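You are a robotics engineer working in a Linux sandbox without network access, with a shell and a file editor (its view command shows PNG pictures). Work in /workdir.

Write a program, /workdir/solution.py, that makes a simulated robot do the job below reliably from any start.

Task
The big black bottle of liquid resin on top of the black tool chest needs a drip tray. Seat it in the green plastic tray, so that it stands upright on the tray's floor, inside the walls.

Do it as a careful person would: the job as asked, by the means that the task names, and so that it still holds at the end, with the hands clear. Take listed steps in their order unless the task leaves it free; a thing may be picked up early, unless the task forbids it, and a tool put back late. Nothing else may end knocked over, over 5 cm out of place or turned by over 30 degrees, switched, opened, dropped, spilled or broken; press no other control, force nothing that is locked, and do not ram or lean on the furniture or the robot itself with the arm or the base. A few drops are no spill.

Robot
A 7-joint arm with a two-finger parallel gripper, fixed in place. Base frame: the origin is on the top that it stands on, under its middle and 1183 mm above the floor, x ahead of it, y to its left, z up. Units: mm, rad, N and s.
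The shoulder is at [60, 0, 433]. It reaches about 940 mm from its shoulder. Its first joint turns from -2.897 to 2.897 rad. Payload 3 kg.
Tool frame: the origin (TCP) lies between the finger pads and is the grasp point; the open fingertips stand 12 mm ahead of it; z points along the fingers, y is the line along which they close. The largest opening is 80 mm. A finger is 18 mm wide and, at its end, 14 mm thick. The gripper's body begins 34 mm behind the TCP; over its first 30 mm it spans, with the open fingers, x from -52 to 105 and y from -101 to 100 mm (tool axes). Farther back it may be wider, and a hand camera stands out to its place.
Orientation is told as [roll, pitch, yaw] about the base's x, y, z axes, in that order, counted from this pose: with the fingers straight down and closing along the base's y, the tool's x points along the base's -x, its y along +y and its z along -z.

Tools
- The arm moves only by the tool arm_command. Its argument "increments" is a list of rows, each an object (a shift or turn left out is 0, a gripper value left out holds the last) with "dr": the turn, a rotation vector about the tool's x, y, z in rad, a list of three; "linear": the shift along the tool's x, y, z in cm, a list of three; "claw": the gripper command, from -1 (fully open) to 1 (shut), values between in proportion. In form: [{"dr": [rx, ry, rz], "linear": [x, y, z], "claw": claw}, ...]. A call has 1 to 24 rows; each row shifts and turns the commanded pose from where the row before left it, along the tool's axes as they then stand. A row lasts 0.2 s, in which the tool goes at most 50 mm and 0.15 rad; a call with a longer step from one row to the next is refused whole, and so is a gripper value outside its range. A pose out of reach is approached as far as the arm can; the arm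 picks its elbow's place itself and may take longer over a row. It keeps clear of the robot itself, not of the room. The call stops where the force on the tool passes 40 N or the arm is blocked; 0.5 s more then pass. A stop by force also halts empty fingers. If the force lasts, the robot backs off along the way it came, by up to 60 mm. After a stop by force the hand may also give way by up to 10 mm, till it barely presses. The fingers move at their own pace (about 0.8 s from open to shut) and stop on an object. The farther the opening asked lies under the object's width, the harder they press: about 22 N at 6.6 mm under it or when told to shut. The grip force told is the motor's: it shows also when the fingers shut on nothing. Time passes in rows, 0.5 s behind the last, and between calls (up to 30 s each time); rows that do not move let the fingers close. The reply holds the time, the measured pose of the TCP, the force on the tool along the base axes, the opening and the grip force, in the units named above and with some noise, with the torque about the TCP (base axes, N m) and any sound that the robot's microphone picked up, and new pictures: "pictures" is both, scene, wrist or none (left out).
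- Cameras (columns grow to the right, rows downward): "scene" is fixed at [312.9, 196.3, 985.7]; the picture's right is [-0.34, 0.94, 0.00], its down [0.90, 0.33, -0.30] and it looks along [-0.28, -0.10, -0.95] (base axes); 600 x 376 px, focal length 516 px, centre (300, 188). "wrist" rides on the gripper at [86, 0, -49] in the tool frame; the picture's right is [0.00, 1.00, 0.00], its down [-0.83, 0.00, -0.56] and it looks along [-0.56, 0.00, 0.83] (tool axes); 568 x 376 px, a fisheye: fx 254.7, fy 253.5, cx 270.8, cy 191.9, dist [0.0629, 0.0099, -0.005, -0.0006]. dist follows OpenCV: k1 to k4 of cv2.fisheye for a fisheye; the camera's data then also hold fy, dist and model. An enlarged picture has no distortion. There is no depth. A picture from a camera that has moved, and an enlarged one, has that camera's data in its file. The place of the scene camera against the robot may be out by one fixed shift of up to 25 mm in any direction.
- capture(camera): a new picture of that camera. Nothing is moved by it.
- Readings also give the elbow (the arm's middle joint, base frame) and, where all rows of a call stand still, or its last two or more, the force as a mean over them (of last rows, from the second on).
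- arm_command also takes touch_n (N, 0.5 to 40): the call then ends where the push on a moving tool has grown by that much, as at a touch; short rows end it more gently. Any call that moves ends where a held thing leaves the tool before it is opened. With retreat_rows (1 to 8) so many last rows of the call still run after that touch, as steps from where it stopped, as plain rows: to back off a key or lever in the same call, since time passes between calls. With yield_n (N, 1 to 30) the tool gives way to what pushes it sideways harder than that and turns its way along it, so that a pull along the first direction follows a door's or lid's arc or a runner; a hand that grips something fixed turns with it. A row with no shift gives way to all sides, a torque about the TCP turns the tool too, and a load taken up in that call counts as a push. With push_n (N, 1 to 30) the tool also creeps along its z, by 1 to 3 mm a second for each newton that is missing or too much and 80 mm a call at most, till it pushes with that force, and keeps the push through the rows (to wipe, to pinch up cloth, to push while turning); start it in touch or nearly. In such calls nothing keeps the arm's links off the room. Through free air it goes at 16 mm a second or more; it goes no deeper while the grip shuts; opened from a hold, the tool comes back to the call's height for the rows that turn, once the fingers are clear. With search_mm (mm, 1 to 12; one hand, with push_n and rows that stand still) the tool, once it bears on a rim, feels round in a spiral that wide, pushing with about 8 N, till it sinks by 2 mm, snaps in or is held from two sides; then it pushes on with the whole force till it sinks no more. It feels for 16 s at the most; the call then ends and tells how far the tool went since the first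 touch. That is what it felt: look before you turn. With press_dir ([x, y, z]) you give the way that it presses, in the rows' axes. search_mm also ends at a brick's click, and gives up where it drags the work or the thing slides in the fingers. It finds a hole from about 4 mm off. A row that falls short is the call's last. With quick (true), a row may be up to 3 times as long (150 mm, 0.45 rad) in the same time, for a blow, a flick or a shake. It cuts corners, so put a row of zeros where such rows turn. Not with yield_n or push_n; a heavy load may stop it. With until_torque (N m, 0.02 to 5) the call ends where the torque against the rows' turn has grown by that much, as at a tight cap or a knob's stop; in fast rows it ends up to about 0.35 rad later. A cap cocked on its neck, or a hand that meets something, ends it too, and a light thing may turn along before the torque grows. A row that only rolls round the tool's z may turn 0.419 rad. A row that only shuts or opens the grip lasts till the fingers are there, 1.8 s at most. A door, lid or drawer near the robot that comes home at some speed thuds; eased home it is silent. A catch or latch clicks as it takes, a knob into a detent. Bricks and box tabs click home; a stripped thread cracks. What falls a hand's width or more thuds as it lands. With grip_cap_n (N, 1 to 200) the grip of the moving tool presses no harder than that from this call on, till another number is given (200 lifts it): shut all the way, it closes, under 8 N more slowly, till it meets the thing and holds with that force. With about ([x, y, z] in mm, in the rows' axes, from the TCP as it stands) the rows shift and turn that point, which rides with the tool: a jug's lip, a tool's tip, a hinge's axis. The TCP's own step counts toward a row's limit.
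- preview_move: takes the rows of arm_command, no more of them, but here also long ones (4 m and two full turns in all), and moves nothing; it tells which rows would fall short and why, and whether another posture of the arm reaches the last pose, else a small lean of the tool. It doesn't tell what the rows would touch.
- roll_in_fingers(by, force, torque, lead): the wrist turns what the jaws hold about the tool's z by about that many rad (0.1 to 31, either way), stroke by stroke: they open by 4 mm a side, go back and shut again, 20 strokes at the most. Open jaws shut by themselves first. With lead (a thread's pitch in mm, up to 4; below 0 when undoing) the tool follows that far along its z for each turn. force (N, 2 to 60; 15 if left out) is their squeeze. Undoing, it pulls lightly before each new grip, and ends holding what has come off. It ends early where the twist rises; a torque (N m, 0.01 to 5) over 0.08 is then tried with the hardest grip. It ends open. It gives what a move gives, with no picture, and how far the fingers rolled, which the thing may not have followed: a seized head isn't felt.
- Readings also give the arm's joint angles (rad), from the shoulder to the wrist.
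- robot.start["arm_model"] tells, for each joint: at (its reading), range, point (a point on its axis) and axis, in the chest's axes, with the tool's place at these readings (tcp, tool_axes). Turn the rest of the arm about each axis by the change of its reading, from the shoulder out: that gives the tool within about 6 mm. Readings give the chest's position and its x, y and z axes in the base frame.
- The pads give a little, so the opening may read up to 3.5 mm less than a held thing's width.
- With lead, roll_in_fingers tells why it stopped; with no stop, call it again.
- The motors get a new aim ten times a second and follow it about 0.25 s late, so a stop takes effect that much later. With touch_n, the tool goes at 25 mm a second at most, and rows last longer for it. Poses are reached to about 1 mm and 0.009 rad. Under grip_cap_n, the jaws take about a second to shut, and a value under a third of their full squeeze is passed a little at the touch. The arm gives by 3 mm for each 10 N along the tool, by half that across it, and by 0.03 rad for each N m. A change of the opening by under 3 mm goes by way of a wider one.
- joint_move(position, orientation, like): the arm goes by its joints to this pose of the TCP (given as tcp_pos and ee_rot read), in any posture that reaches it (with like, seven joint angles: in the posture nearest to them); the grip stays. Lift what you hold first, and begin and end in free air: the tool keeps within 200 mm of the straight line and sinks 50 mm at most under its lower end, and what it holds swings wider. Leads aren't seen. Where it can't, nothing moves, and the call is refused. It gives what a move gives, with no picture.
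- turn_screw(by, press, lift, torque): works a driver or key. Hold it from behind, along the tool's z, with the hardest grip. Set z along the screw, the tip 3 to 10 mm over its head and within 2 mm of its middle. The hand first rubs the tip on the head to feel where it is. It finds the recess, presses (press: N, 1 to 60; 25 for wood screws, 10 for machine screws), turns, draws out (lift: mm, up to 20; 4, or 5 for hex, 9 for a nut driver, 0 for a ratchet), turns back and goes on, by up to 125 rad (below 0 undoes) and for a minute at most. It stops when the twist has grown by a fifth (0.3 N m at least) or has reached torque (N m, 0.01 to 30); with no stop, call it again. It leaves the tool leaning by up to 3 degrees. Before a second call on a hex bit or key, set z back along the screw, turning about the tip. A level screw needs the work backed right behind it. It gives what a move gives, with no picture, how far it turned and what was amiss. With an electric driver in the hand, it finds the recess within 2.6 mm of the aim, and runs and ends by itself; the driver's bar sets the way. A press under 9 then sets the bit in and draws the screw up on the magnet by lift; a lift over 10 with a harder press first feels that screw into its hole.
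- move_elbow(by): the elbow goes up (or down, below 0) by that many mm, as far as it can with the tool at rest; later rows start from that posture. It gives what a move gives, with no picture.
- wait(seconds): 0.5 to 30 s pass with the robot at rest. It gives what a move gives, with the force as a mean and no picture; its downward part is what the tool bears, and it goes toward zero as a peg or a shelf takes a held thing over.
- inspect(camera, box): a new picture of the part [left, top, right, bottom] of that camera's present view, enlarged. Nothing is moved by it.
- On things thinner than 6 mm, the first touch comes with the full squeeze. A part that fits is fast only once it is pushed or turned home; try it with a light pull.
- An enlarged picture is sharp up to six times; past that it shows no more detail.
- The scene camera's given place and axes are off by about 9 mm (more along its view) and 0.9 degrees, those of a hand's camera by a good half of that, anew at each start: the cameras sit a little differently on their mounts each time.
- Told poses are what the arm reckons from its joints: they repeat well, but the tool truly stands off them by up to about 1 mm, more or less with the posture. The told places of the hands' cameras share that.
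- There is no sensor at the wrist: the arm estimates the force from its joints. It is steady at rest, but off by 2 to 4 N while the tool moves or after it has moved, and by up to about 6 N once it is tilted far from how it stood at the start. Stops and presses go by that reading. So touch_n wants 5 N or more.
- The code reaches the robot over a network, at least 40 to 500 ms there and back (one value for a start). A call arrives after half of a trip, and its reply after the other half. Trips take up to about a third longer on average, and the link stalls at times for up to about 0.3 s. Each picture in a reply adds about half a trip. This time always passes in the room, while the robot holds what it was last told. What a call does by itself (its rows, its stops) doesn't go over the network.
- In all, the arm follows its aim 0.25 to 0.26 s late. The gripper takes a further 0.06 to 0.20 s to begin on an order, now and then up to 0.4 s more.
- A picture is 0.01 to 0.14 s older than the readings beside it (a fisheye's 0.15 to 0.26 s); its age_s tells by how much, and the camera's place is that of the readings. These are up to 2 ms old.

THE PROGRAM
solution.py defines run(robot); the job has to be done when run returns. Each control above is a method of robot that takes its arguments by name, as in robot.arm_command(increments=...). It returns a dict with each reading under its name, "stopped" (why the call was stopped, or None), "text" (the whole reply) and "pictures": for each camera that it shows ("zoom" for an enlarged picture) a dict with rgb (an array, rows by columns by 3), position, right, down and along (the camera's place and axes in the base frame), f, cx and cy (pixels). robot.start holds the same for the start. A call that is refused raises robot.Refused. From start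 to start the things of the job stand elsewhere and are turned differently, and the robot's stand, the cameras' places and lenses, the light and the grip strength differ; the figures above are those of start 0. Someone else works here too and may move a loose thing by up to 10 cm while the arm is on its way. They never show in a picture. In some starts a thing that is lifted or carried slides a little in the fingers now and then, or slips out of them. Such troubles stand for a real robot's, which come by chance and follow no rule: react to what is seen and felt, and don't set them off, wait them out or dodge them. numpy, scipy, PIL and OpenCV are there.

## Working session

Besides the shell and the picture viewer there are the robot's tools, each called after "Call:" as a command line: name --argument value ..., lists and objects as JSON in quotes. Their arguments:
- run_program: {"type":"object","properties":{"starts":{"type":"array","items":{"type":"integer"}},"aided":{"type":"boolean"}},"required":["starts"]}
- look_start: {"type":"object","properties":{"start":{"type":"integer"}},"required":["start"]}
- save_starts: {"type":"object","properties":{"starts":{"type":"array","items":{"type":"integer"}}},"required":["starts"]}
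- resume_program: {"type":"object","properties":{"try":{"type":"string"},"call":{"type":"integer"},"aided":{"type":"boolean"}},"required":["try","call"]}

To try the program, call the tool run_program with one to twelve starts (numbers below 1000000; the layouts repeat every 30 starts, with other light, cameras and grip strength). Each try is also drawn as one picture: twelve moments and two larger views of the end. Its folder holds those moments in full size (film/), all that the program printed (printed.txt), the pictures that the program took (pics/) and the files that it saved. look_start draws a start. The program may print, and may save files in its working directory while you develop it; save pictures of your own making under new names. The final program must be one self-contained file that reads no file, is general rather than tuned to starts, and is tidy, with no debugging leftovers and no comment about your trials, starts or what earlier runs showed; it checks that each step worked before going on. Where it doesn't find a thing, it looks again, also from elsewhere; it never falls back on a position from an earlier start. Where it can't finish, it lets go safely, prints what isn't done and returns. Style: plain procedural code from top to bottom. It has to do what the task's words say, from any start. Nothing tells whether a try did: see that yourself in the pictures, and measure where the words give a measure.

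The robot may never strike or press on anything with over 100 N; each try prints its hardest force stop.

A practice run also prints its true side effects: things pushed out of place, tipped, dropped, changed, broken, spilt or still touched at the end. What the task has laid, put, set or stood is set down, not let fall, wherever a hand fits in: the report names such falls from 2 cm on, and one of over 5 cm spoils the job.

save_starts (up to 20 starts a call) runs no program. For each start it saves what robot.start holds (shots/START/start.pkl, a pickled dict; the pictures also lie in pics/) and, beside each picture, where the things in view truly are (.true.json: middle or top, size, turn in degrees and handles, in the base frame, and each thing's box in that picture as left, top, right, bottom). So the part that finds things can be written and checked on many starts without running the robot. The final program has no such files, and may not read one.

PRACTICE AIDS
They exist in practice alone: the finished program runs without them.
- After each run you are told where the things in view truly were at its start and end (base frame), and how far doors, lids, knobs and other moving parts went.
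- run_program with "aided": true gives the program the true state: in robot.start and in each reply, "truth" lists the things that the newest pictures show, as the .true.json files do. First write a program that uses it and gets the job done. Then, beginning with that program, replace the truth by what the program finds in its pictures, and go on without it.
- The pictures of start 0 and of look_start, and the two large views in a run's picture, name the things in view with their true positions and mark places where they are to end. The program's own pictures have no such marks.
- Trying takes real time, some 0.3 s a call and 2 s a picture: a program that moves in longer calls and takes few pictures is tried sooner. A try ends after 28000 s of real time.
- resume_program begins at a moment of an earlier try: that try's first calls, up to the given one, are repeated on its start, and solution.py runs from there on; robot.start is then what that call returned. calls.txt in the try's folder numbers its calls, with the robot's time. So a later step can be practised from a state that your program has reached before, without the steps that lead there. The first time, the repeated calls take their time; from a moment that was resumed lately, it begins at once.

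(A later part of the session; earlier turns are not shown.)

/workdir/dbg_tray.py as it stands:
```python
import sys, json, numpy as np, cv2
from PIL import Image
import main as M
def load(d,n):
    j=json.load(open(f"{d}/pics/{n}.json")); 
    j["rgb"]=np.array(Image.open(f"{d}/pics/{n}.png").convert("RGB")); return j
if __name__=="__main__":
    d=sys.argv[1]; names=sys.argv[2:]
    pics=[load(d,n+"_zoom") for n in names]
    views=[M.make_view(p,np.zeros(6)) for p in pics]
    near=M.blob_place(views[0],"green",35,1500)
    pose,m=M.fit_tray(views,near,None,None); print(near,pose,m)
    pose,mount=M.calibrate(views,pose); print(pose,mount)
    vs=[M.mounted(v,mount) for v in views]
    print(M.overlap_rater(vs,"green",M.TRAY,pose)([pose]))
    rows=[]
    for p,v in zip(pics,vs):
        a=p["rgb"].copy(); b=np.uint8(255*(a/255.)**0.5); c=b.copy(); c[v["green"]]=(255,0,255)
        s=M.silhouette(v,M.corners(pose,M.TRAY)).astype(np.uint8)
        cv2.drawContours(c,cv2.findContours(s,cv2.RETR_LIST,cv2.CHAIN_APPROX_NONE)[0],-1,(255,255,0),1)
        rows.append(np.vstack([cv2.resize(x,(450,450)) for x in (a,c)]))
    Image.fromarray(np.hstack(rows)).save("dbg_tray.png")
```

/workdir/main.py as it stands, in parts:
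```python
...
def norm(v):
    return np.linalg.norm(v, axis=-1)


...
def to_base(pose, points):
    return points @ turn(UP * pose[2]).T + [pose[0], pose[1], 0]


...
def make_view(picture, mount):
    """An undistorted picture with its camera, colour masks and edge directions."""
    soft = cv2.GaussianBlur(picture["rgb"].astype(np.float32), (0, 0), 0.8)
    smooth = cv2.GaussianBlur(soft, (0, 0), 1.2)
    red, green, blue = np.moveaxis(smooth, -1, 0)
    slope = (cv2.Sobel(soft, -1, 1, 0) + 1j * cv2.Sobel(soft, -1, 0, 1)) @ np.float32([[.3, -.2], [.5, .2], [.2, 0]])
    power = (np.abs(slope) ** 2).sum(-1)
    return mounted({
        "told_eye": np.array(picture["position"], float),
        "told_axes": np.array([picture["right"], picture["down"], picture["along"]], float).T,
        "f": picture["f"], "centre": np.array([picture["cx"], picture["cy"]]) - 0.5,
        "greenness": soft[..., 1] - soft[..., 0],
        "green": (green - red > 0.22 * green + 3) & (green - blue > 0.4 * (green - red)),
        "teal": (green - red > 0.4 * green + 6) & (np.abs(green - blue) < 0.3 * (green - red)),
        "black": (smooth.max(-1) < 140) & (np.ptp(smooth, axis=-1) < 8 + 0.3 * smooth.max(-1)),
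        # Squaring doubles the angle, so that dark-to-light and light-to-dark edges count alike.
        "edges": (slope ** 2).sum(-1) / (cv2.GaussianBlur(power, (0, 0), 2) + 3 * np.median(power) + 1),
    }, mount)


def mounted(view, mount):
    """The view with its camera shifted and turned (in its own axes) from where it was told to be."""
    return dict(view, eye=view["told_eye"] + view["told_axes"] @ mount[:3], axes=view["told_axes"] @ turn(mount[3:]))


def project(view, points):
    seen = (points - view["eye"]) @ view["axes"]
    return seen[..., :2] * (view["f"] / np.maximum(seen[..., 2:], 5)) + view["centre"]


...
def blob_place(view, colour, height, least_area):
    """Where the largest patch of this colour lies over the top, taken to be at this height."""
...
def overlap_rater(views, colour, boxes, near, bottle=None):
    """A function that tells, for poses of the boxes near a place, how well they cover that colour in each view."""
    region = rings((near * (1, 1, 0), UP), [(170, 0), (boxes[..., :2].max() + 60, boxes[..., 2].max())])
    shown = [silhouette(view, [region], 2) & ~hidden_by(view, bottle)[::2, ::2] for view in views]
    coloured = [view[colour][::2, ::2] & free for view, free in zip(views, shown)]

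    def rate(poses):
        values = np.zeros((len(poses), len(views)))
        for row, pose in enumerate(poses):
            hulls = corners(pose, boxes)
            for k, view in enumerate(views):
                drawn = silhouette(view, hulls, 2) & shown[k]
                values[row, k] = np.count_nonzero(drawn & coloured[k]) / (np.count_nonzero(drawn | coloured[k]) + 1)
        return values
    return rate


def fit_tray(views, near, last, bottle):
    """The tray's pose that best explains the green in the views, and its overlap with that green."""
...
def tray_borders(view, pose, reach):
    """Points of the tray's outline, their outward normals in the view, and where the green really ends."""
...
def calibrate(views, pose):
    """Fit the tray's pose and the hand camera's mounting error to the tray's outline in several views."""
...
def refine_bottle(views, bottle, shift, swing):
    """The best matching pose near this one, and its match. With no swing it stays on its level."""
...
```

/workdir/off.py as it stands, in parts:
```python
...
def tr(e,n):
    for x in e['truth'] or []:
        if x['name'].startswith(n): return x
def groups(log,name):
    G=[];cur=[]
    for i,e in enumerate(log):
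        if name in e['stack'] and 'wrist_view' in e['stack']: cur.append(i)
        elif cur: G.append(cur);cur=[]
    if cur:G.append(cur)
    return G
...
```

View /workdir/dbg_tray.png

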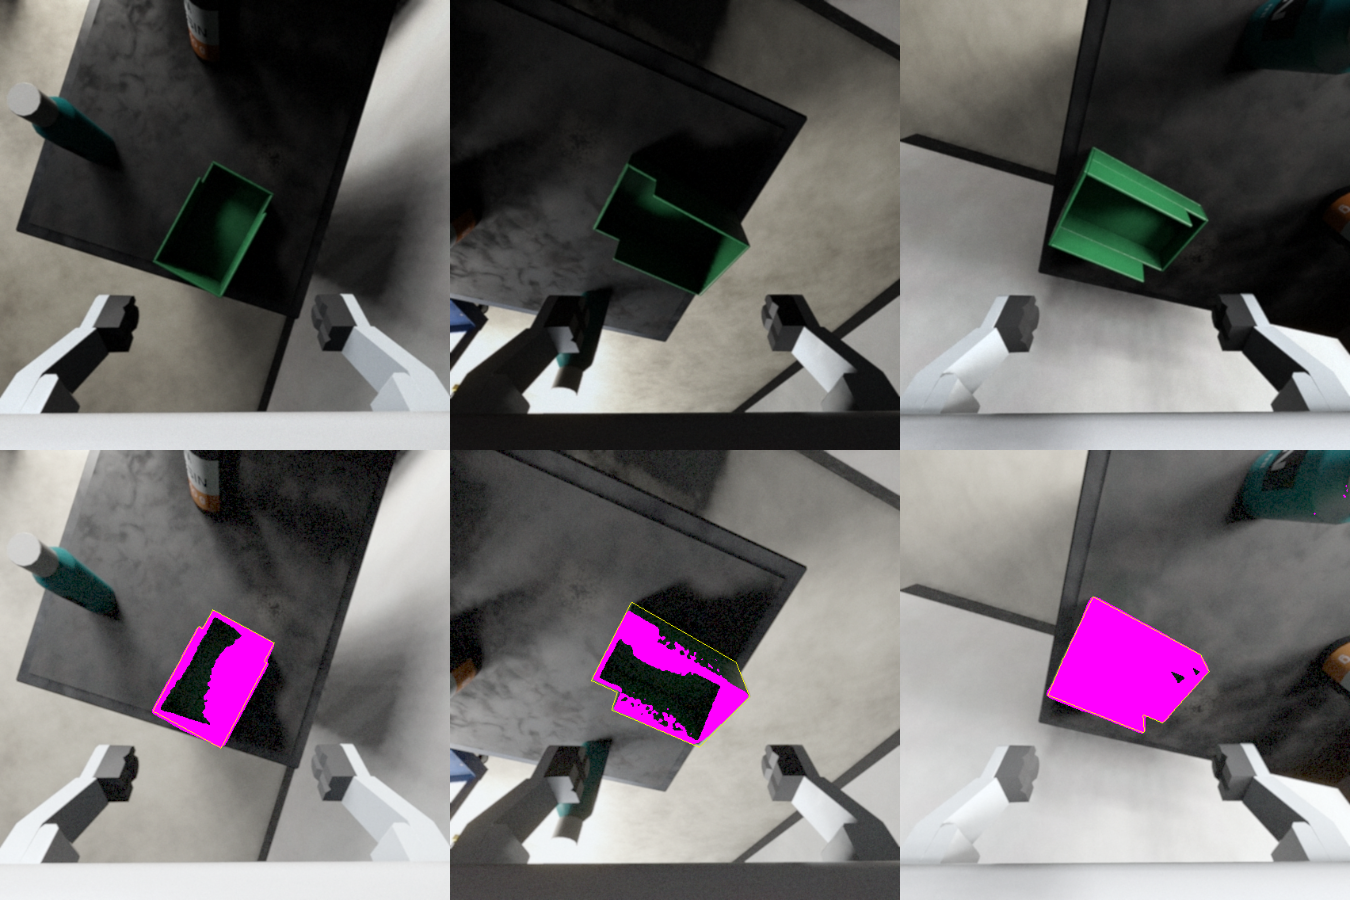

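```bash
cd /workdir && cat > dbg2.py <<'E'
from dbg_tray import *
p=load("runs/018_start217","007_zoom"); a=p["rgb"].astype(float); print(a.shape)
k=a.shape[0]/450
def at(x,y,r=5):
    x=int((x-450)*k); y=int(y*k); b=a[y-r:y+r+1,x-r:x+r+1].reshape(-1,3); return b.mean(0).round(1), b.std(0).round(1)
for n,(x,y) in dict(floor=(670,245),floor2=(625,232),wall=(700,205),shadow=(720,170),top=(580,130),inner=(660,265)).items(): print(n,at(x,y))
E
python3 dbg2.py; cat caltune.py; ls runs | wc -l; ls runs | tr '\n' ' '; ls shots | tr '\n' ' '; nproc
```

```text
(568, 568, 3)
floor (array([0.8, 1.9, 0.9]), array([1. , 1.4, 1.1]))
floor2 (array([0.8, 2.6, 1.3]), array([1. , 1.4, 1.2]))
wall (array([1.3, 4.7, 1.9]), array([1.3, 1.6, 1.4]))
shadow (array([1.1, 0.9, 1. ]), array([1.2, 1.1, 1.1]))
top (array([26.5, 25.3, 24.2]), array([2.7, 2.4, 2.4]))
inner (array([0.9, 4.8, 1.5]), array([1.1, 1.5, 1.1]))
from off import *
import main
def cal(views,pose,sigma,extra):
    start=np.r_[pose,np.zeros(8)];spread=np.array([100,100,1,3.5,3.5,4.5,.005,.005,.005,extra[0],extra[1]])
    def mv(view,values): return dict(mounted(view,values[3:9]),f=view['f']*(1+values[10]))
    def misfit(values,borders):
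        gaps=np.concatenate([((project(mv(view,values),to_base(values,p))-f)*n).sum(1)+values[9] for view,(p,n,f) in zip(views,borders)])
        return np.r_[gaps/np.sqrt(np.hypot(gaps,1))/sigma,(values-start)/spread]
    values=start
    for reach in (12,9,6,4,3):
        borders=[tray_borders(mv(view,values),values[:3],reach) for view in views]
        values=least_squares(misfit,values,x_scale=spread,args=(borders,)).x
    return values,lambda v:mv(v,values)
CFG=[(.5,(1e-3,1e-6)),(1,(1e-3,1e-6)),(2,(1e-3,1e-6)),(4,(1e-3,1e-6)),(1,(.5,1e-6)),(2,(.5,1e-6)),(1,(.5,.01)),(2,(.5,.01))]
R={c:[] for c in CFG}
for d in sorted(glob.glob('runs/00[78]*')):
    log=pickle.load(open(d+'/log.pkl','rb'))
    g=groups(log,'measure_tray')[0][:3]
    views=[make_view(log[i]['pic'],np.zeros(6)) for i in g]
    p0,m0=fit_tray(views,blob_place(views[0],'green',35,3000));t=np.array(tr(log[g[0]],'parts')['centre'])
    ip=groups(log,'pick_up')[0][0];ih=groups(log,'bring_over_tray')[-1][-1]
    vp,vh=(make_view(log[i]['pic'],np.zeros(6)) for i in (ip,ih));cp,ch=(np.array(tr(log[i],'resin')['centre']) for i in (ip,ih))
    for c in CFG:
        val,mv=cal(views,p0,*c)
        b,m=refine_bottle([mv(vp)],(cp*(1,1,0),UP),4,0);h,mh=refine_bottle([mv(vh)],(np.array(log[ih]['now']['tcp_pos'])-158*UP,UP),4,.1)
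        eh=h[0]+87.5*h[1]-ch;et=val[:2]-t[:2]
        R[c].append([norm(et),norm(b[0][:2]-cp[:2]),norm(eh[:2]),abs(eh[2]),norm(eh[:2]-et),m,mh,val[9],val[10]*100])
for c in CFG: print(c,np.mean(R[c],0),np.max(R[c],0)[:5])
112
002_start1 004_start8 005_start8 006_start1 006_start10 006_start11 006_start13 006_start19 006_start20 006_start26 006_start7 007_start0 007_start1 007_start15 007_start22 007_start4 007_start8 008_start12 008_start14 008_start16 008_start17 008_start18 008_start2 008_start21 008_start23 008_start3 008_start5 008_start6 008_start9 009_start8 010_start8 011_start3 012_start10 012_start11 012_start13 012_start19 012_start20 012_start24 012_start25 012_start26 012_start27 012_start28 012_start29 012_start7 013_start30 013_start31 013_start32 013_start33 013_start34 013_start35 013_start36 013_start37 013_start39 013_start45 013_start52 013_start59 014_start38 014_start40 014_start41 014_start42 014_start43 014_start44 014_start46 014_start47 014_start48 014_start49 014_start50 014_start51 015_start53 015_start54 015_start55 015_start56 015_start57 015_start58 015_start60 015_start63 015_start65 015_start68 015_start69 015_start75 016_start13 016_start25 016_start28 016_start29 016_start62 016_start64 016_start66 016_start72 016_start74 016_start76 016_start78 016_start82 017_start100 017_start107 017_start110 017_start112 017_start119 017_start92 017_start94 017_start97 018_start210 018_start211 018_start212 018_start213 018_start214 018_start215 018_start216 018_start217 018_start218 018_start219 018_start220 018_start221 0 1 10 11 12 13 14 15 16 17 18 19 2 20 21 22 23 24 25 26 27 28 29 3 4 5 6 7 8 9 2
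```

```bash
cd /workdir && cat > dbg3.py <<'E'
from dbg_tray import *
d=sys.argv[1]; names=sys.argv[2:]
pics=[load(d,n+"_zoom") for n in names]
views=[M.make_view(p,np.zeros(6)) for p in pics]
near=M.blob_place(views[0],"green",35,1500)
pose,m=M.fit_tray(views,near,None,None); print(near,pose,m)
pose,mount=M.calibrate(views,pose); print(pose,mount)
rows=[]
for p,v in zip(pics,views):
    v=M.mounted(v,mount)
    pts,n,f=M.tray_borders(v,pose,3)
    c=M.project(v,M.to_base(pose,np.array([0,0,35.]))).astype(int)
    a=np.uint8(255*(p["rgb"]/255.)**0.5)[c[1]-110:c[1]+110,c[0]-110:c[0]+110]
    K=3; a=cv2.resize(a,None,fx=K,fy=K,interpolation=cv2.INTER_CUBIC)
    for q,col in ((M.project(v,M.to_base(pose,pts)),(255,255,0)),(f,(255,0,0))):
        for s in q: cv2.circle(a,tuple(np.int32((s-c+110+.5)*K)),1,col,-1)
    rows.append(a)
Image.fromarray(np.hstack(rows)).save("dbg_tray.png")
E
python3 dbg3.py runs/018_start217 004 007 010
```

```text
[523.16362357 139.81999573  35.        ] [516.50979837 132.17492087   4.50524578] 0.6286453633215391
[516.54969092 132.99853735   4.52686804] [ 1.40325031e+00  1.91296973e+00 -1.86753837e+01  1.03348379e-03
  1.70715678e-03 -1.64413951e-04]
```

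View /workdir/dbg_tray.png

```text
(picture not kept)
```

```bash
cd /workdir && cat off.py && cat harness.py && cat > dbg4.py <<'E'
from dbg_tray import *
d="runs/018_start217"
views=[M.make_view(load(d,n+"_zoom"),np.zeros(6)) for n in ("069","072")]
for z in (0,-6,-12,-18.7,-25):
    vs=[M.mounted(v,np.array([1.4,1.9,z,.001,.0017,0])) for v in views]
    print(z,M.refine_bottle(vs,(np.array([243.,43,0]),M.UP),6,0))
E
python3 dbg4.py
```

```text
import pickle,glob,sys,numpy as np
from main import *
np.set_printoptions(precision=2,suppress=True,linewidth=200)
def tr(e,n):
    for x in e['truth'] or []:
        if x['name'].startswith(n): return x
def groups(log,name):
    G=[];cur=[]
    for i,e in enumerate(log):
        if name in e['stack'] and 'wrist_view' in e['stack']: cur.append(i)
        elif cur: G.append(cur);cur=[]
    if cur:G.append(cur)
    return G
if __name__=='__main__':
  for d in sorted(glob.glob(sys.argv[1])):
    log=pickle.load(open(d+'/log.pkl','rb'))
    g=groups(log,'measure_tray')[0][:3]
    views=[make_view(log[i]['pic'],np.zeros(6)) for i in g]
    near=blob_place(views[0],'green',35,3000)
    p0,m0=fit_tray(views,near)
    pose,mount=calibrate(views,p0)
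    t=tr(log[g[0]],'parts')
    print(d,'tray err',p0[:2]-t['centre'][:2],pose[:2]-t['centre'][:2],'mount',mount*[1,1,1,1000,1000,1000],m0,overlap_rater([mounted(v,mount) for v in views],'green',TRAY,pose)([pose]))
    for g in groups(log,'measure_bottle'):
        views=[make_view(log[i]['pic'],mount) for i in g[:2]]
        t=tr(log[g[0]],'resin');c=np.array(t['centre'])
        gs=bottle_guesses(views,c,220,False)
        b,m=refine_bottle(views,gs[0][0],3,.06)
        print('   ',g,c,t['tilt'],'upright err',gs[0][0][0][:2]-c[:2],'%.2f %.2f'%(gs[0][1],gs[1][1]),'free',b[0]+88*b[1]-c,b[1],'%.2f'%m)
    for g in groups(log,'pick_up'):
        v=make_view(log[g[0]]['pic'],mount);c=np.array(tr(log[g[0]],'resin')['centre'])
        b,m=refine_bottle([v],(c*(1,1,0),UP),4,0);print('    pick',b[0][:2]-c[:2],'%.2f'%m)
    for g in groups(log,'bring_over_tray'):
      for i in g:
        v=make_view(log[i]['pic'],mount);t=tr(log[i],'resin');c=np.array(t['centre'])
        b,m=refine_bottle([v],(np.array(log[i]['now']['tcp_pos'])-158*UP,UP),4,.1);print('    held',b[0]+88*b[1]-c,b[1],t['tilt'],'%.2f'%m)


# ======== development harness
import pickle as _pk, time as _t
np.set_printoptions(precision=2, suppress=True, linewidth=200)
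_LOG = []; _TR = open("trace.txt", "w")
def _s(x):
    if isinstance(x, dict): return "view%s" % x.get("id", "")
    if isinstance(x, SimpleNamespace): return ""
    if isinstance(x, (list, tuple)): return "(" + ",".join(_s(y) for y in x[:4]) + ")"
    if isinstance(x, np.ndarray): return str(x) if x.size < 8 else "z" + str(x[:, 2]) if x.shape == (3, 3) else "arr"
    return "%.2f" % x if isinstance(x, float) else str(x)
def _wrap(name):
    f = globals()[name]
    def g(*a, **k):
        t = _t.process_time(); r = f(*a, **k)
        print(name, " ".join(_s(x) for x in a), "->", _s(r), "[%.1fs]" % (_t.process_time() - t), file=_TR, flush=True)
        if name == "note_paint": print("   paint", a[0].paint, file=_TR)
        return r
    globals()[name] = g
for _n in "fit_tray calibrate note_paint refine_bottle bottle_guesses measure_tray measure_bottle plan_pick plan_righting stand_up plan_shift take_hold shift_into_open pick_up held_bottle carry bring_over_tray set_down travel".split():
    if _n in globals(): _wrap(_n)
_mv = make_view
def make_view(p, m):
    import inspect as _i
    v = _mv(p, m); v["id"] = len(_LOG)
    _LOG.append(dict(pic=p, mount=m.copy(), truth=_R.truth, now=_R.now, stack=[f.function for f in _i.stack()[1:8] if f.function != "g"]))
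    return v
class _R:
    truth = None; now = None
    def __init__(s, r):
        s.r = r; s.start = dict(r.start); s.Refused = r.Refused; _R.truth = r.start.get("truth")
        if len(s.start.get("pictures") or {}) < 2:
            s.start["pictures"] = {c: s.capture(camera=c)["pictures"][c] for c in ("scene", "wrist")}
    def __getattr__(s, n):
        def g(**k):
            try: r = getattr(s.r, n)(**k)
            except s.Refused as e:
                print("  REFUSED", n, e, file=_TR); print("REFUSED", n, str(e)[:150]); raise
            if r.get("pictures"):
                _R.truth = r.get("truth")
                if _R.truth: print("  truth", [(x["name"][:5], x["centre"], x["yaw"], x["tilt"]) for x in _R.truth if "bottle" in x["name"] or "bin" in x["name"]], file=_TR)
            if "tcp_pos" in r:
                _R.now = {a: b for a, b in r.items() if a != "pictures"}
                print("  >", n, len(k.get("increments", [])), *[r.get(a) for a in ("time", "tcp_pos", "force", "gripper_width", "grasp_force", "joint angles")], (r["stopped"] or "")[:90], [l for l in r["text"].split("\n") if "sound" in l or "thud" in l or "short" in l], file=_TR, flush=True)
            return r
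        return g
_run = run
def run(robot):
    try: _run(_R(robot))
    finally: _pk.dump(_LOG, open("log.pkl", "wb")); _TR.close()
0 ((array([240.49845893,  42.62786327,   0.        ]), array([0., 0., 1.])), np.float64(0.3361227808987522))
-6 ((array([242.00576223,  42.92079812,   0.        ]), array([0., 0., 1.])), np.float64(0.4200174127746872))
-12 ((array([242.38282826,  42.61875245,   0.        ]), array([0., 0., 1.])), np.float64(0.5449528457094052))
-18.7 ((array([242.50066793,  43.82313454,   0.        ]), array([0., 0., 1.])), np.float64(0.613451253283209))
-25 ((array([242.09465737,  44.40629484,   0.        ]), array([0., 0., 1.])), np.float64(0.6086136743559859))
```

```bash
cd /workdir && cp main.py main_v6.py && python3 - <<'E'
s=open('main.py').read()
s=s.replace('''        "black": (smooth.max(-1) < 140) & (np.ptp(smooth, axis=-1) < 8 + 0.3 * smooth.max(-1)),
''','''        "black": (smooth.max(-1) < 140) & (np.ptp(smooth, axis=-1) < 8 + 0.3 * smooth.max(-1)),
        "lit": smooth.max(-1) > 10,
''')
s=s.replace('''    coloured = [view[colour][::2, ::2] & free for view, free in zip(views, shown)]
''','''    coloured = [view[colour][::2, ::2] & free for view, free in zip(views, shown)]
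    # Deep shade may hide any colour, so it counts neither for nor against a pose.
    shown = [(view["lit"] | view[colour])[::2, ::2] & free for view, free in zip(views, shown)]
''')
open('main.py','w').write(s)
E
cat > shade.py <<'E'
import pickle,glob,sys,numpy as np, main as N, main_v6 as O
from off import tr,groups
from dbg_tray import load
np.set_printoptions(precision=2,suppress=True,linewidth=200)
def one(M,pics,t):
    views=[M.make_view(p,np.zeros(6)) for p in pics]
    near=M.blob_place(views[0],"green",35,1500)
    if near is None: return "none"
    p0,m0=M.fit_tray(views,near,None,None); pose,mount=M.calibrate(views,p0)
    m=M.overlap_rater([M.mounted(v,mount) for v in views],"green",M.TRAY,pose)([pose])[0]
    return "%.1f %.1f z%5.1f %s"%(M.norm(p0[:2]-t[:2]),M.norm(pose[:2]-t[:2]),mount[2],m)
if __name__=="__main__":
    pics=[load("runs/018_start217",n+"_zoom") for n in ("004","007","010")]
    print(217,one(O,pics,np.array([517,134])),"|",one(N,pics,np.array([517,134])),flush=True)
    for d in sorted(glob.glob(sys.argv[1])):
        log=pickle.load(open(d+'/log.pkl','rb'))
        g=groups(log,'measure_tray')[0][:3]; t=tr(log[g[0]],'parts')
        if t is None: continue
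        t=np.array(t['centre']); pics=[log[i]['pic'] for i in g]
        print(d,one(O,pics,t),"|",one(N,pics,t),flush=True)
E
timeout 550 python3 shade.py 'runs/01[3-7]*'
```

```text
217 1.9 1.1 z-18.7 [0.64 0.41 0.97] | 3.2 1.1 z-18.7 [0.94 0.87 0.98]
runs/013_start30 3.0 1.1 z -5.3 [0.96 0.97 0.96] | 2.0 1.1 z -5.3 [0.96 0.97 0.96]
runs/013_start31 3.3 1.2 z-10.3 [0.97 0.97 0.95] | 3.3 1.2 z-10.3 [0.97 0.97 0.95]
runs/013_start32 2.2 1.1 z  6.6 [0.98 0.98 0.98] | 2.2 1.1 z  6.6 [0.98 0.98 0.98]
runs/013_start33 0.6 0.3 z  7.0 [0.98 0.97 0.98] | 0.6 0.3 z  7.0 [0.98 0.97 0.98]
runs/013_start34 5.6 1.2 z -2.8 [0.97 0.96 0.94] | 5.0 1.2 z -2.9 [0.97 0.96 0.94]
runs/013_start35 2.5 2.7 z  6.0 [0.96 0.98 0.97] | 2.4 2.8 z  6.0 [0.96 0.98 0.97]
runs/013_start36 4.9 0.5 z -4.5 [0.97 0.97 0.92] | 4.9 0.5 z -4.5 [0.97 0.97 0.92]
runs/013_start37 7.3 1.3 z -9.3 [0.98 0.97 0.97] | 7.3 1.3 z -9.3 [0.98 0.97 0.97]
runs/013_start39 2.6 0.9 z -7.3 [0.97 0.96 0.96] | 2.6 0.9 z -7.3 [0.97 0.96 0.96]
runs/013_start45 2.5 1.0 z  5.0 [0.98 0.93 0.94] | 2.5 1.0 z  5.0 [0.98 0.93 0.94]
runs/013_start52 6.5 0.5 z  7.3 [0.97 0.97 0.96] | 6.5 0.5 z  7.3 [0.97 0.97 0.96]
runs/013_start59 6.7 0.9 z -5.1 [0.96 0.97 0.97] | 6.7 0.9 z -5.1 [0.96 0.97 0.97]
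runs/014_start38 1.2 1.1 z -0.8 [0.98 0.94 0.97] | 1.2 1.1 z -0.8 [0.98 0.94 0.97]
runs/014_start40 1.0 0.4 z  1.9 [0.97 0.94 0.97] | 1.1 0.5 z  1.9 [0.97 0.94 0.97]
runs/014_start41 1.0 0.7 z  2.9 [0.98 0.94 0.98] | 1.0 0.7 z  2.9 [0.98 0.94 0.98]
runs/014_start42 1.3 0.2 z -7.9 [0.98 0.93 0.97] | 0.6 0.2 z -7.9 [0.98 0.93 0.97]
runs/014_start43 0.8 0.6 z  0.2 [0.97 0.97 0.98] | 0.7 0.6 z  0.2 [0.97 0.97 0.98]
runs/014_start44 5.8 1.1 z -0.3 [0.98 0.94 0.97] | 5.8 1.1 z -0.3 [0.98 0.94 0.97]
runs/014_start46 2.6 0.6 z 13.5 [0.97 0.97 0.97] | 2.8 0.6 z 13.5 [0.97 0.97 0.97]
runs/014_start47 0.5 0.5 z -6.8 [0.97 0.98 0.98] | 0.4 0.5 z -6.9 [0.97 0.98 0.98]
runs/014_start48 1.5 1.0 z  9.0 [0.97 0.95 0.98] | 1.5 1.0 z  9.0 [0.97 0.95 0.98]
runs/014_start49 2.2 0.6 z -3.7 [0.96 0.98 0.98] | 2.2 0.6 z -3.7 [0.96 0.98 0.98]
runs/014_start50 4.7 1.8 z  3.3 [0.98 0.93 0.98] | 4.7 1.8 z  3.3 [0.98 0.93 0.98]
runs/014_start51 0.8 0.4 z 10.9 [0.96 0.97 0.97] | 0.5 0.4 z 11.0 [0.96 0.97 0.97]
runs/015_start53 1.1 1.4 z  6.4 [0.97 0.98 0.98] | 1.1 1.4 z  6.4 [0.97 0.98 0.98]
runs/015_start54 0.9 1.5 z -6.6 [0.97 0.97 0.93] | 0.9 1.5 z -6.6 [0.97 0.97 0.93]
runs/015_start55 1.3 1.0 z -0.6 [0.97 0.94 0.97] | 1.3 1.0 z -0.6 [0.97 0.94 0.97]
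runs/015_start56 5.5 1.0 z -3.1 [0.98 0.97 0.98] | 5.1 1.0 z -3.1 [0.98 0.97 0.99]
runs/015_start57 4.7 1.1 z  5.9 [0.98 0.95 0.98] | 4.7 1.1 z  5.9 [0.98 0.95 0.98]
runs/015_start58 1.5 0.5 z -3.1 [0.98 0.97 0.95] | 1.5 0.5 z -3.1 [0.98 0.97 0.95]
runs/015_start60 5.3 2.0 z -4.9 [0.97 0.97 0.97] | 5.3 2.0 z -4.9 [0.97 0.97 0.97]
runs/015_start63 0.5 0.3 z -8.7 [0.98 0.98 0.98] | 0.5 0.3 z -8.7 [0.98 0.98 0.98]
runs/015_start65 3.1 2.1 z -2.5 [0.98 0.97 0.98] | 3.1 2.1 z -2.5 [0.98 0.97 0.98]
runs/015_start68 1.6 0.4 z -1.3 [0.98 0.94 0.97] | 1.6 0.4 z -1.3 [0.98 0.94 0.97]
runs/015_start69 2.1 0.1 z -0.7 [0.97 0.94 0.95] | 2.1 0.1 z -0.7 [0.97 0.94 0.95]
runs/015_start75 2.1 0.8 z -0.3 [0.97 0.94 0.95] | 2.1 0.8 z -0.3 [0.97 0.94 0.95]
runs/016_start13 2.2 1.2 z -6.2 [0.97 0.98 0.98] | 1.9 1.2 z -6.1 [0.97 0.98 0.98]
runs/016_start25 2.4 1.1 z  6.0 [0.98 0.93 0.97] | 2.4 1.1 z  6.0 [0.98 0.93 0.97]
runs/016_start28 1.8 1.2 z-14.7 [0.96 0.98 0.95] | 1.8 1.2 z-14.7 [0.96 0.98 0.95]
runs/016_start29 1.0 0.4 z  6.4 [0.96 0.95 0.98] | 1.0 0.4 z  6.4 [0.96 0.95 0.98]
runs/016_start62 7.9 0.8 z -4.1 [0.97 0.98 0.98] | 7.9 0.8 z -4.1 [0.97 0.98 0.98]
runs/016_start64 2.1 0.4 z  5.3 [0.96 0.95 0.94] | 2.2 0.4 z  5.3 [0.96 0.95 0.94]
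runs/016_start66 1.0 0.3 z 14.9 [0.97 0.98 0.93] | 1.0 0.3 z 14.9 [0.97 0.98 0.93]
runs/016_start72 0.5 1.1 z  5.0 [0.97 0.95 0.97] | 0.5 1.1 z  5.0 [0.97 0.95 0.97]
runs/016_start74 3.4 1.4 z  7.9 [0.98 0.93 0.96] | 3.4 1.4 z  7.9 [0.98 0.93 0.96]
runs/016_start76 0.5 1.4 z -7.2 [0.96 0.96 0.97] | 0.5 1.5 z -7.3 [0.96 0.96 0.97]
runs/016_start78 2.3 0.6 z -2.5 [0.98 0.94 0.98] | 2.3 0.6 z -2.5 [0.98 0.94 0.98]
runs/016_start82 2.0 0.4 z -7.7 [0.98 0.97 0.95] | 1.8 0.5 z -7.8 [0.97 0.97 0.95]
runs/017_start100 1.5 0.2 z-10.2 [0.98 0.94 0.97] | 1.5 0.2 z-10.2 [0.98 0.94 0.97]
runs/017_start107 1.9 0.6 z  2.9 [0.98 0.98 0.98] | 1.9 0.6 z  2.9 [0.98 0.98 0.98]
runs/017_start110 4.3 0.5 z  5.5 [0.97 0.94 0.98] | 4.3 0.5 z  5.5 [0.97 0.94 0.98]
runs/017_start112 3.3 2.5 z -1.8 [0.97 0.97 0.94] | 3.4 2.5 z -1.9 [0.97 0.97 0.94]
runs/017_start119 1.2 1.0 z -2.2 [0.96 0.96 0.97] | 1.2 1.0 z -2.2 [0.96 0.96 0.97]
runs/017_start92 2.9 1.5 z  0.3 [0.97 0.98 0.98] | 2.9 1.5 z  0.3 [0.97 0.98 0.98]
runs/017_start94 5.9 0.5 z  0.4 [0.97 0.95 0.89] | 4.3 0.5 z  0.4 [0.97 0.95 0.89]
runs/017_start97 1.6 0.9 z  5.6 [0.97 0.98 0.98] | 1.6 0.9 z  5.6 [0.97 0.98 0.98]
```

Call:
save_starts --starts '[300,301,302,303,304,305,306,307,308,309,310,311,312,313,314,315,316,317,318,319]'

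```text
shots/300: start.pkl, pics/000_scene.true.json, pics/000_wrist.true.json
shots/301: start.pkl, pics/000_scene.true.json, pics/000_wrist.true.json
shots/302: start.pkl, pics/000_scene.true.json, pics/000_wrist.true.json
shots/303: start.pkl, pics/000_scene.true.json, pics/000_wrist.true.json
shots/304: start.pkl, pics/000_scene.true.json, pics/000_wrist.true.json
shots/305: start.pkl, pics/000_scene.true.json, pics/000_wrist.true.json
shots/306: start.pkl, pics/000_scene.true.json, pics/000_wrist.true.json
shots/307: start.pkl, pics/000_scene.true.json, pics/000_wrist.true.json
shots/308: start.pkl, pics/000_scene.true.json, pics/000_wrist.true.json
shots/309: start.pkl, pics/000_scene.true.json, pics/000_wrist.true.json
shots/310: start.pkl, pics/000_scene.true.json, pics/000_wrist.true.json
shots/311: start.pkl, pics/000_scene.true.json, pics/000_wrist.true.json
shots/312: start.pkl, pics/000_scene.true.json, pics/000_wrist.true.json
shots/313: start.pkl, pics/000_scene.true.json, pics/000_wrist.true.json
shots/314: start.pkl, pics/000_scene.true.json, pics/000_wrist.true.json
shots/315: start.pkl, pics/000_scene.true.json, pics/000_wrist.true.json
shots/316: start.pkl, pics/000_scene.true.json, pics/000_wrist.true.json
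shots/317: start.pkl, pics/000_scene.true.json, pics/000_wrist.true.json
shots/318: start.pkl, pics/000_scene.true.json, pics/000_wrist.true.json
shots/319: start.pkl, pics/000_scene.true.json, pics/000_wrist.true.json
```

Call:
save_starts --starts '[320,321,322,323,324,325,326,327,328,329,330,331,332,333,334,335,336,337,338,339]'

```text
shots/320: start.pkl, pics/000_scene.true.json, pics/000_wrist.true.json
shots/321: start.pkl, pics/000_scene.true.json, pics/000_wrist.true.json
shots/322: start.pkl, pics/000_scene.true.json, pics/000_wrist.true.json
shots/323: start.pkl, pics/000_scene.true.json, pics/000_wrist.true.json
shots/324: start.pkl, pics/000_scene.true.json, pics/000_wrist.true.json
shots/325: start.pkl, pics/000_scene.true.json, pics/000_wrist.true.json
shots/326: start.pkl, pics/000_scene.true.json, pics/000_wrist.true.json
shots/327: start.pkl, pics/000_scene.true.json, pics/000_wrist.true.json
shots/328: start.pkl, pics/000_scene.true.json, pics/000_wrist.true.json
shots/329: start.pkl, pics/000_scene.true.json, pics/000_wrist.true.json
shots/330: start.pkl, pics/000_scene.true.json, pics/000_wrist.true.json
shots/331: start.pkl, pics/000_scene.true.json, pics/000_wrist.true.json
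shots/332: start.pkl, pics/000_scene.true.json, pics/000_wrist.true.json
shots/333: start.pkl, pics/000_scene.true.json, pics/000_wrist.true.json
shots/334: start.pkl, pics/000_scene.true.json, pics/000_wrist.true.json
shots/335: start.pkl, pics/000_scene.true.json, pics/000_wrist.true.json
shots/336: start.pkl, pics/000_scene.true.json, pics/000_wrist.true.json
shots/337: start.pkl, pics/000_scene.true.json, pics/000_wrist.true.json
shots/338: start.pkl, pics/000_scene.true.json, pics/000_wrist.true.json
shots/339: start.pkl, pics/000_scene.true.json, pics/000_wrist.true.json
```

Call:
save_starts --starts '[340,341,342,343,344,345,346,347,348,349,350,351,352,353,354,355,356,357,358,359]'

```text
shots/340: start.pkl, pics/000_scene.true.json, pics/000_wrist.true.json
shots/341: start.pkl, pics/000_scene.true.json, pics/000_wrist.true.json
shots/342: start.pkl, pics/000_scene.true.json, pics/000_wrist.true.json
shots/343: start.pkl, pics/000_scene.true.json, pics/000_wrist.true.json
shots/344: start.pkl, pics/000_scene.true.json, pics/000_wrist.true.json
shots/345: start.pkl, pics/000_scene.true.json, pics/000_wrist.true.json
shots/346: start.pkl, pics/000_scene.true.json, pics/000_wrist.true.json
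shots/347: start.pkl, pics/000_scene.true.json, pics/000_wrist.true.json
shots/348: start.pkl, pics/000_scene.true.json, pics/000_wrist.true.json
shots/349: start.pkl, pics/000_scene.true.json, pics/000_wrist.true.json
shots/350: start.pkl, pics/000_scene.true.json, pics/000_wrist.true.json
shots/351: start.pkl, pics/000_scene.true.json, pics/000_wrist.true.json
shots/352: start.pkl, pics/000_scene.true.json, pics/000_wrist.true.json
shots/353: start.pkl, pics/000_scene.true.json, pics/000_wrist.true.json
shots/354: start.pkl, pics/000_scene.true.json, pics/000_wrist.true.json
shots/355: start.pkl, pics/000_scene.true.json, pics/000_wrist.true.json
shots/356: start.pkl, pics/000_scene.true.json, pics/000_wrist.true.json
shots/357: start.pkl, pics/000_scene.true.json, pics/000_wrist.true.json
shots/358: start.pkl, pics/000_scene.true.json, pics/000_wrist.true.json
shots/359: start.pkl, pics/000_scene.true.json, pics/000_wrist.true.json
```

Call:
save_starts --starts '[360,361,362,363,364,365,366,367,368,369,370,371,372,373,374,375,376,377,378,379]'

```text
shots/360: start.pkl, pics/000_scene.true.json, pics/000_wrist.true.json
shots/361: start.pkl, pics/000_scene.true.json, pics/000_wrist.true.json
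shots/362: start.pkl, pics/000_scene.true.json, pics/000_wrist.true.json
shots/363: start.pkl, pics/000_scene.true.json, pics/000_wrist.true.json
shots/364: start.pkl, pics/000_scene.true.json, pics/000_wrist.true.json
shots/365: start.pkl, pics/000_scene.true.json, pics/000_wrist.true.json
shots/366: start.pkl, pics/000_scene.true.json, pics/000_wrist.true.json
shots/367: start.pkl, pics/000_scene.true.json, pics/000_wrist.true.json
shots/368: start.pkl, pics/000_scene.true.json, pics/000_wrist.true.json
shots/369: start.pkl, pics/000_scene.true.json, pics/000_wrist.true.json
shots/370: start.pkl, pics/000_scene.true.json, pics/000_wrist.true.json
shots/371: start.pkl, pics/000_scene.true.json, pics/000_wrist.true.json
shots/372: start.pkl, pics/000_scene.true.json, pics/000_wrist.true.json
shots/373: start.pkl, pics/000_scene.true.json, pics/000_wrist.true.json
shots/374: start.pkl, pics/000_scene.true.json, pics/000_wrist.true.json
shots/375: start.pkl, pics/000_scene.true.json, pics/000_wrist.true.json
shots/376: start.pkl, pics/000_scene.true.json, pics/000_wrist.true.json
shots/377: start.pkl, pics/000_scene.true.json, pics/000_wrist.true.json
shots/378: start.pkl, pics/000_scene.true.json, pics/000_wrist.true.json
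shots/379: start.pkl, pics/000_scene.true.json, pics/000_wrist.true.json
```

Call:
save_starts --starts '[380,381,382,383,384,385,386,387,388,389,390,391,392,393,394,395,396,397,398,399]'

```text
shots/380: start.pkl, pics/000_scene.true.json, pics/000_wrist.true.json
shots/381: start.pkl, pics/000_scene.true.json, pics/000_wrist.true.json
shots/382: start.pkl, pics/000_scene.true.json, pics/000_wrist.true.json
shots/383: start.pkl, pics/000_scene.true.json, pics/000_wrist.true.json
shots/384: start.pkl, pics/000_scene.true.json, pics/000_wrist.true.json
shots/385: start.pkl, pics/000_scene.true.json, pics/000_wrist.true.json
shots/386: start.pkl, pics/000_scene.true.json, pics/000_wrist.true.json
shots/387: start.pkl, pics/000_scene.true.json, pics/000_wrist.true.json
shots/388: start.pkl, pics/000_scene.true.json, pics/000_wrist.true.json
shots/389: start.pkl, pics/000_scene.true.json, pics/000_wrist.true.json
shots/390: start.pkl, pics/000_scene.true.json, pics/000_wrist.true.json
shots/391: start.pkl, pics/000_scene.true.json, pics/000_wrist.true.json
shots/392: start.pkl, pics/000_scene.true.json, pics/000_wrist.true.json
shots/393: start.pkl, pics/000_scene.true.json, pics/000_wrist.true.json
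shots/394: start.pkl, pics/000_scene.true.json, pics/000_wrist.true.json
shots/395: start.pkl, pics/000_scene.true.json, pics/000_wrist.true.json
shots/396: start.pkl, pics/000_scene.true.json, pics/000_wrist.true.json
shots/397: start.pkl, pics/000_scene.true.json, pics/000_wrist.true.json
shots/398: start.pkl, pics/000_scene.true.json, pics/000_wrist.true.json
shots/399: start.pkl, pics/000_scene.true.json, pics/000_wrist.true.json
```

Call:
save_starts --starts '[400,401,402,403,404,405,406,407,408,409,410,411,412,413,414,415,416,417,418,419]'

```text
shots/400: start.pkl, pics/000_scene.true.json, pics/000_wrist.true.json
shots/401: start.pkl, pics/000_scene.true.json, pics/000_wrist.true.json
shots/402: start.pkl, pics/000_scene.true.json, pics/000_wrist.true.json
shots/403: start.pkl, pics/000_scene.true.json, pics/000_wrist.true.json
shots/404: start.pkl, pics/000_scene.true.json, pics/000_wrist.true.json
shots/405: start.pkl, pics/000_scene.true.json, pics/000_wrist.true.json
shots/406: start.pkl, pics/000_scene.true.json, pics/000_wrist.true.json
shots/407: start.pkl, pics/000_scene.true.json, pics/000_wrist.true.json
shots/408: start.pkl, pics/000_scene.true.json, pics/000_wrist.true.json
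shots/409: start.pkl, pics/000_scene.true.json, pics/000_wrist.true.json
shots/410: start.pkl, pics/000_scene.true.json, pics/000_wrist.true.json
shots/411: start.pkl, pics/000_scene.true.json, pics/000_wrist.true.json
shots/412: start.pkl, pics/000_scene.true.json, pics/000_wrist.true.json
shots/413: start.pkl, pics/000_scene.true.json, pics/000_wrist.true.json
shots/414: start.pkl, pics/000_scene.true.json, pics/000_wrist.true.json
shots/415: start.pkl, pics/000_scene.true.json, pics/000_wrist.true.json
shots/416: start.pkl, pics/000_scene.true.json, pics/000_wrist.true.json
shots/417: start.pkl, pics/000_scene.true.json, pics/000_wrist.true.json
shots/418: start.pkl, pics/000_scene.true.json, pics/000_wrist.true.json
shots/419: start.pkl, pics/000_scene.true.json, pics/000_wrist.true.json
```

```bash
cd /workdir && cat > light.py <<'E'
import glob,numpy as np,cv2,re
from PIL import Image
R={}
for d in glob.glob('shots/*')+glob.glob('runs/*'):
    n=int(re.findall(r'\d+',d)[-1])
    try: w=np.array(Image.open(d+'/pics/000_wrist.png').convert('RGB')).astype(np.float32); s=np.array(Image.open(d+'/pics/000_scene.png').convert('RGB')).astype(np.float32)
    except Exception: continue
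    w=w[20:280,110:440]; sm=cv2.GaussianBlur(w,(0,0),1.5); ss=cv2.GaussianBlur(s,(0,0),1.5)
    noise=np.median(np.abs(w-sm))
    med=np.median((sm+1)/(sm.mean(-1,keepdims=True)+1),axis=(0,1))
    R[n]=dict(darkw=(sm.max(-1)<10).mean(),darks=(ss.max(-1)<10).mean(),p5=np.percentile(sm.max(-1),5),bright=(sm.min(-1)>245).mean(),noise=noise,gr=med[1]-med[0],gb=med[1]-med[2],run=d.startswith('runs') or R.get(n,{}).get('run',False))
for k,sg in (('darkw',-1),('darks',-1),('p5',-1),('bright',-1),('noise',-1),('gr',-1),('gr',1),('gb',-1),('gb',1)):
    print(k,sg,' '.join('%d%s:%.2f'%(n,'*'*R[n]['run'],R[n][k]) for n in sorted(R,key=lambda n:sg*R[n][k])[:12]))
print(len(R),R[217])
E
python3 light.py
```

```text
darkw -1 217*:0.15 315:0.12 75*:0.08 386:0.08 43*:0.06 74*:0.06 332:0.05 337:0.05 373:0.05 378:0.04 307:0.04 412:0.04
darks -1 315:0.17 217*:0.06 4*:0.06 336:0.05 369:0.04 386:0.02 329:0.02 304:0.01 364:0.01 212*:0.01 64*:0.01 214*:0.01
p5 -1 329:60.29 29*:50.35 11*:32.53 19*:32.39 375:31.52 387:29.11 110*:28.65 12*:26.64 360:26.51 211*:26.48 377:25.64 0*:25.39
bright -1 3*:0.00 417:0.00 308:0.00 396:0.00 405:0.00 399:0.00 358:0.00 356:0.00 341:0.00 381:0.00 345:0.00 354:0.00
noise -1 10*:1.84 97*:1.69 36*:1.67 14*:1.66 358:1.65 218*:1.65 12*:1.64 4*:1.64 300:1.63 332:1.62 365:1.61 56*:1.60
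gr -1 387:0.24 318:0.18 64*:0.09 12*:0.08 382:0.07 18*:0.07 60*:0.07 368:0.07 14*:0.07 362:0.06 315:0.06 331:0.06
gr 1 407:-0.13 0*:-0.10 33*:-0.09 25*:-0.08 330:-0.08 41*:-0.07 398:-0.07 20*:-0.06 333:-0.06 392:-0.06 301:-0.06 411:-0.06
gb -1 53*:0.14 41*:0.14 57*:0.13 9*:0.12 357:0.12 1*:0.12 336:0.12 333:0.12 411:0.12 398:0.11 62*:0.11 20*:0.11
gb 1 387:-0.09 318:-0.08 382:-0.06 12*:-0.06 52*:-0.06 334:-0.05 328:-0.04 18*:-0.04 304:-0.03 322:-0.03 64*:-0.03 340:-0.02
214 {'darkw': np.float64(0.15005827505827507), 'darks': np.float64(0.0593395390070922), 'p5': np.float32(4.056814), 'bright': np.float64(0.0), 'noise': np.float32(1.0212336), 'gr': np.float32(-0.008084536), 'gb': np.float32(0.023881972), 'run': True}
```

```bash
cd /workdir && cat main.py harness.py > solution.py && cat tr.sh
```

```text
grep "arm_command\|REFUSED\|^pick_up\|^measure_\|^plan_\|^held_bottle\|^set_down\|^take_hold\|^shift\|^stand_up\|truth" $1/trace.txt | sed -E 's/\[([-0-9.]+, ){6}[-0-9.]+\]//; s/; the commanded.*\[/ [/; s/, \(.acryl.*//' | awk '/truth/{if($0==last)next;last=$0}{print}' | cut -c1-${2:-175}
```

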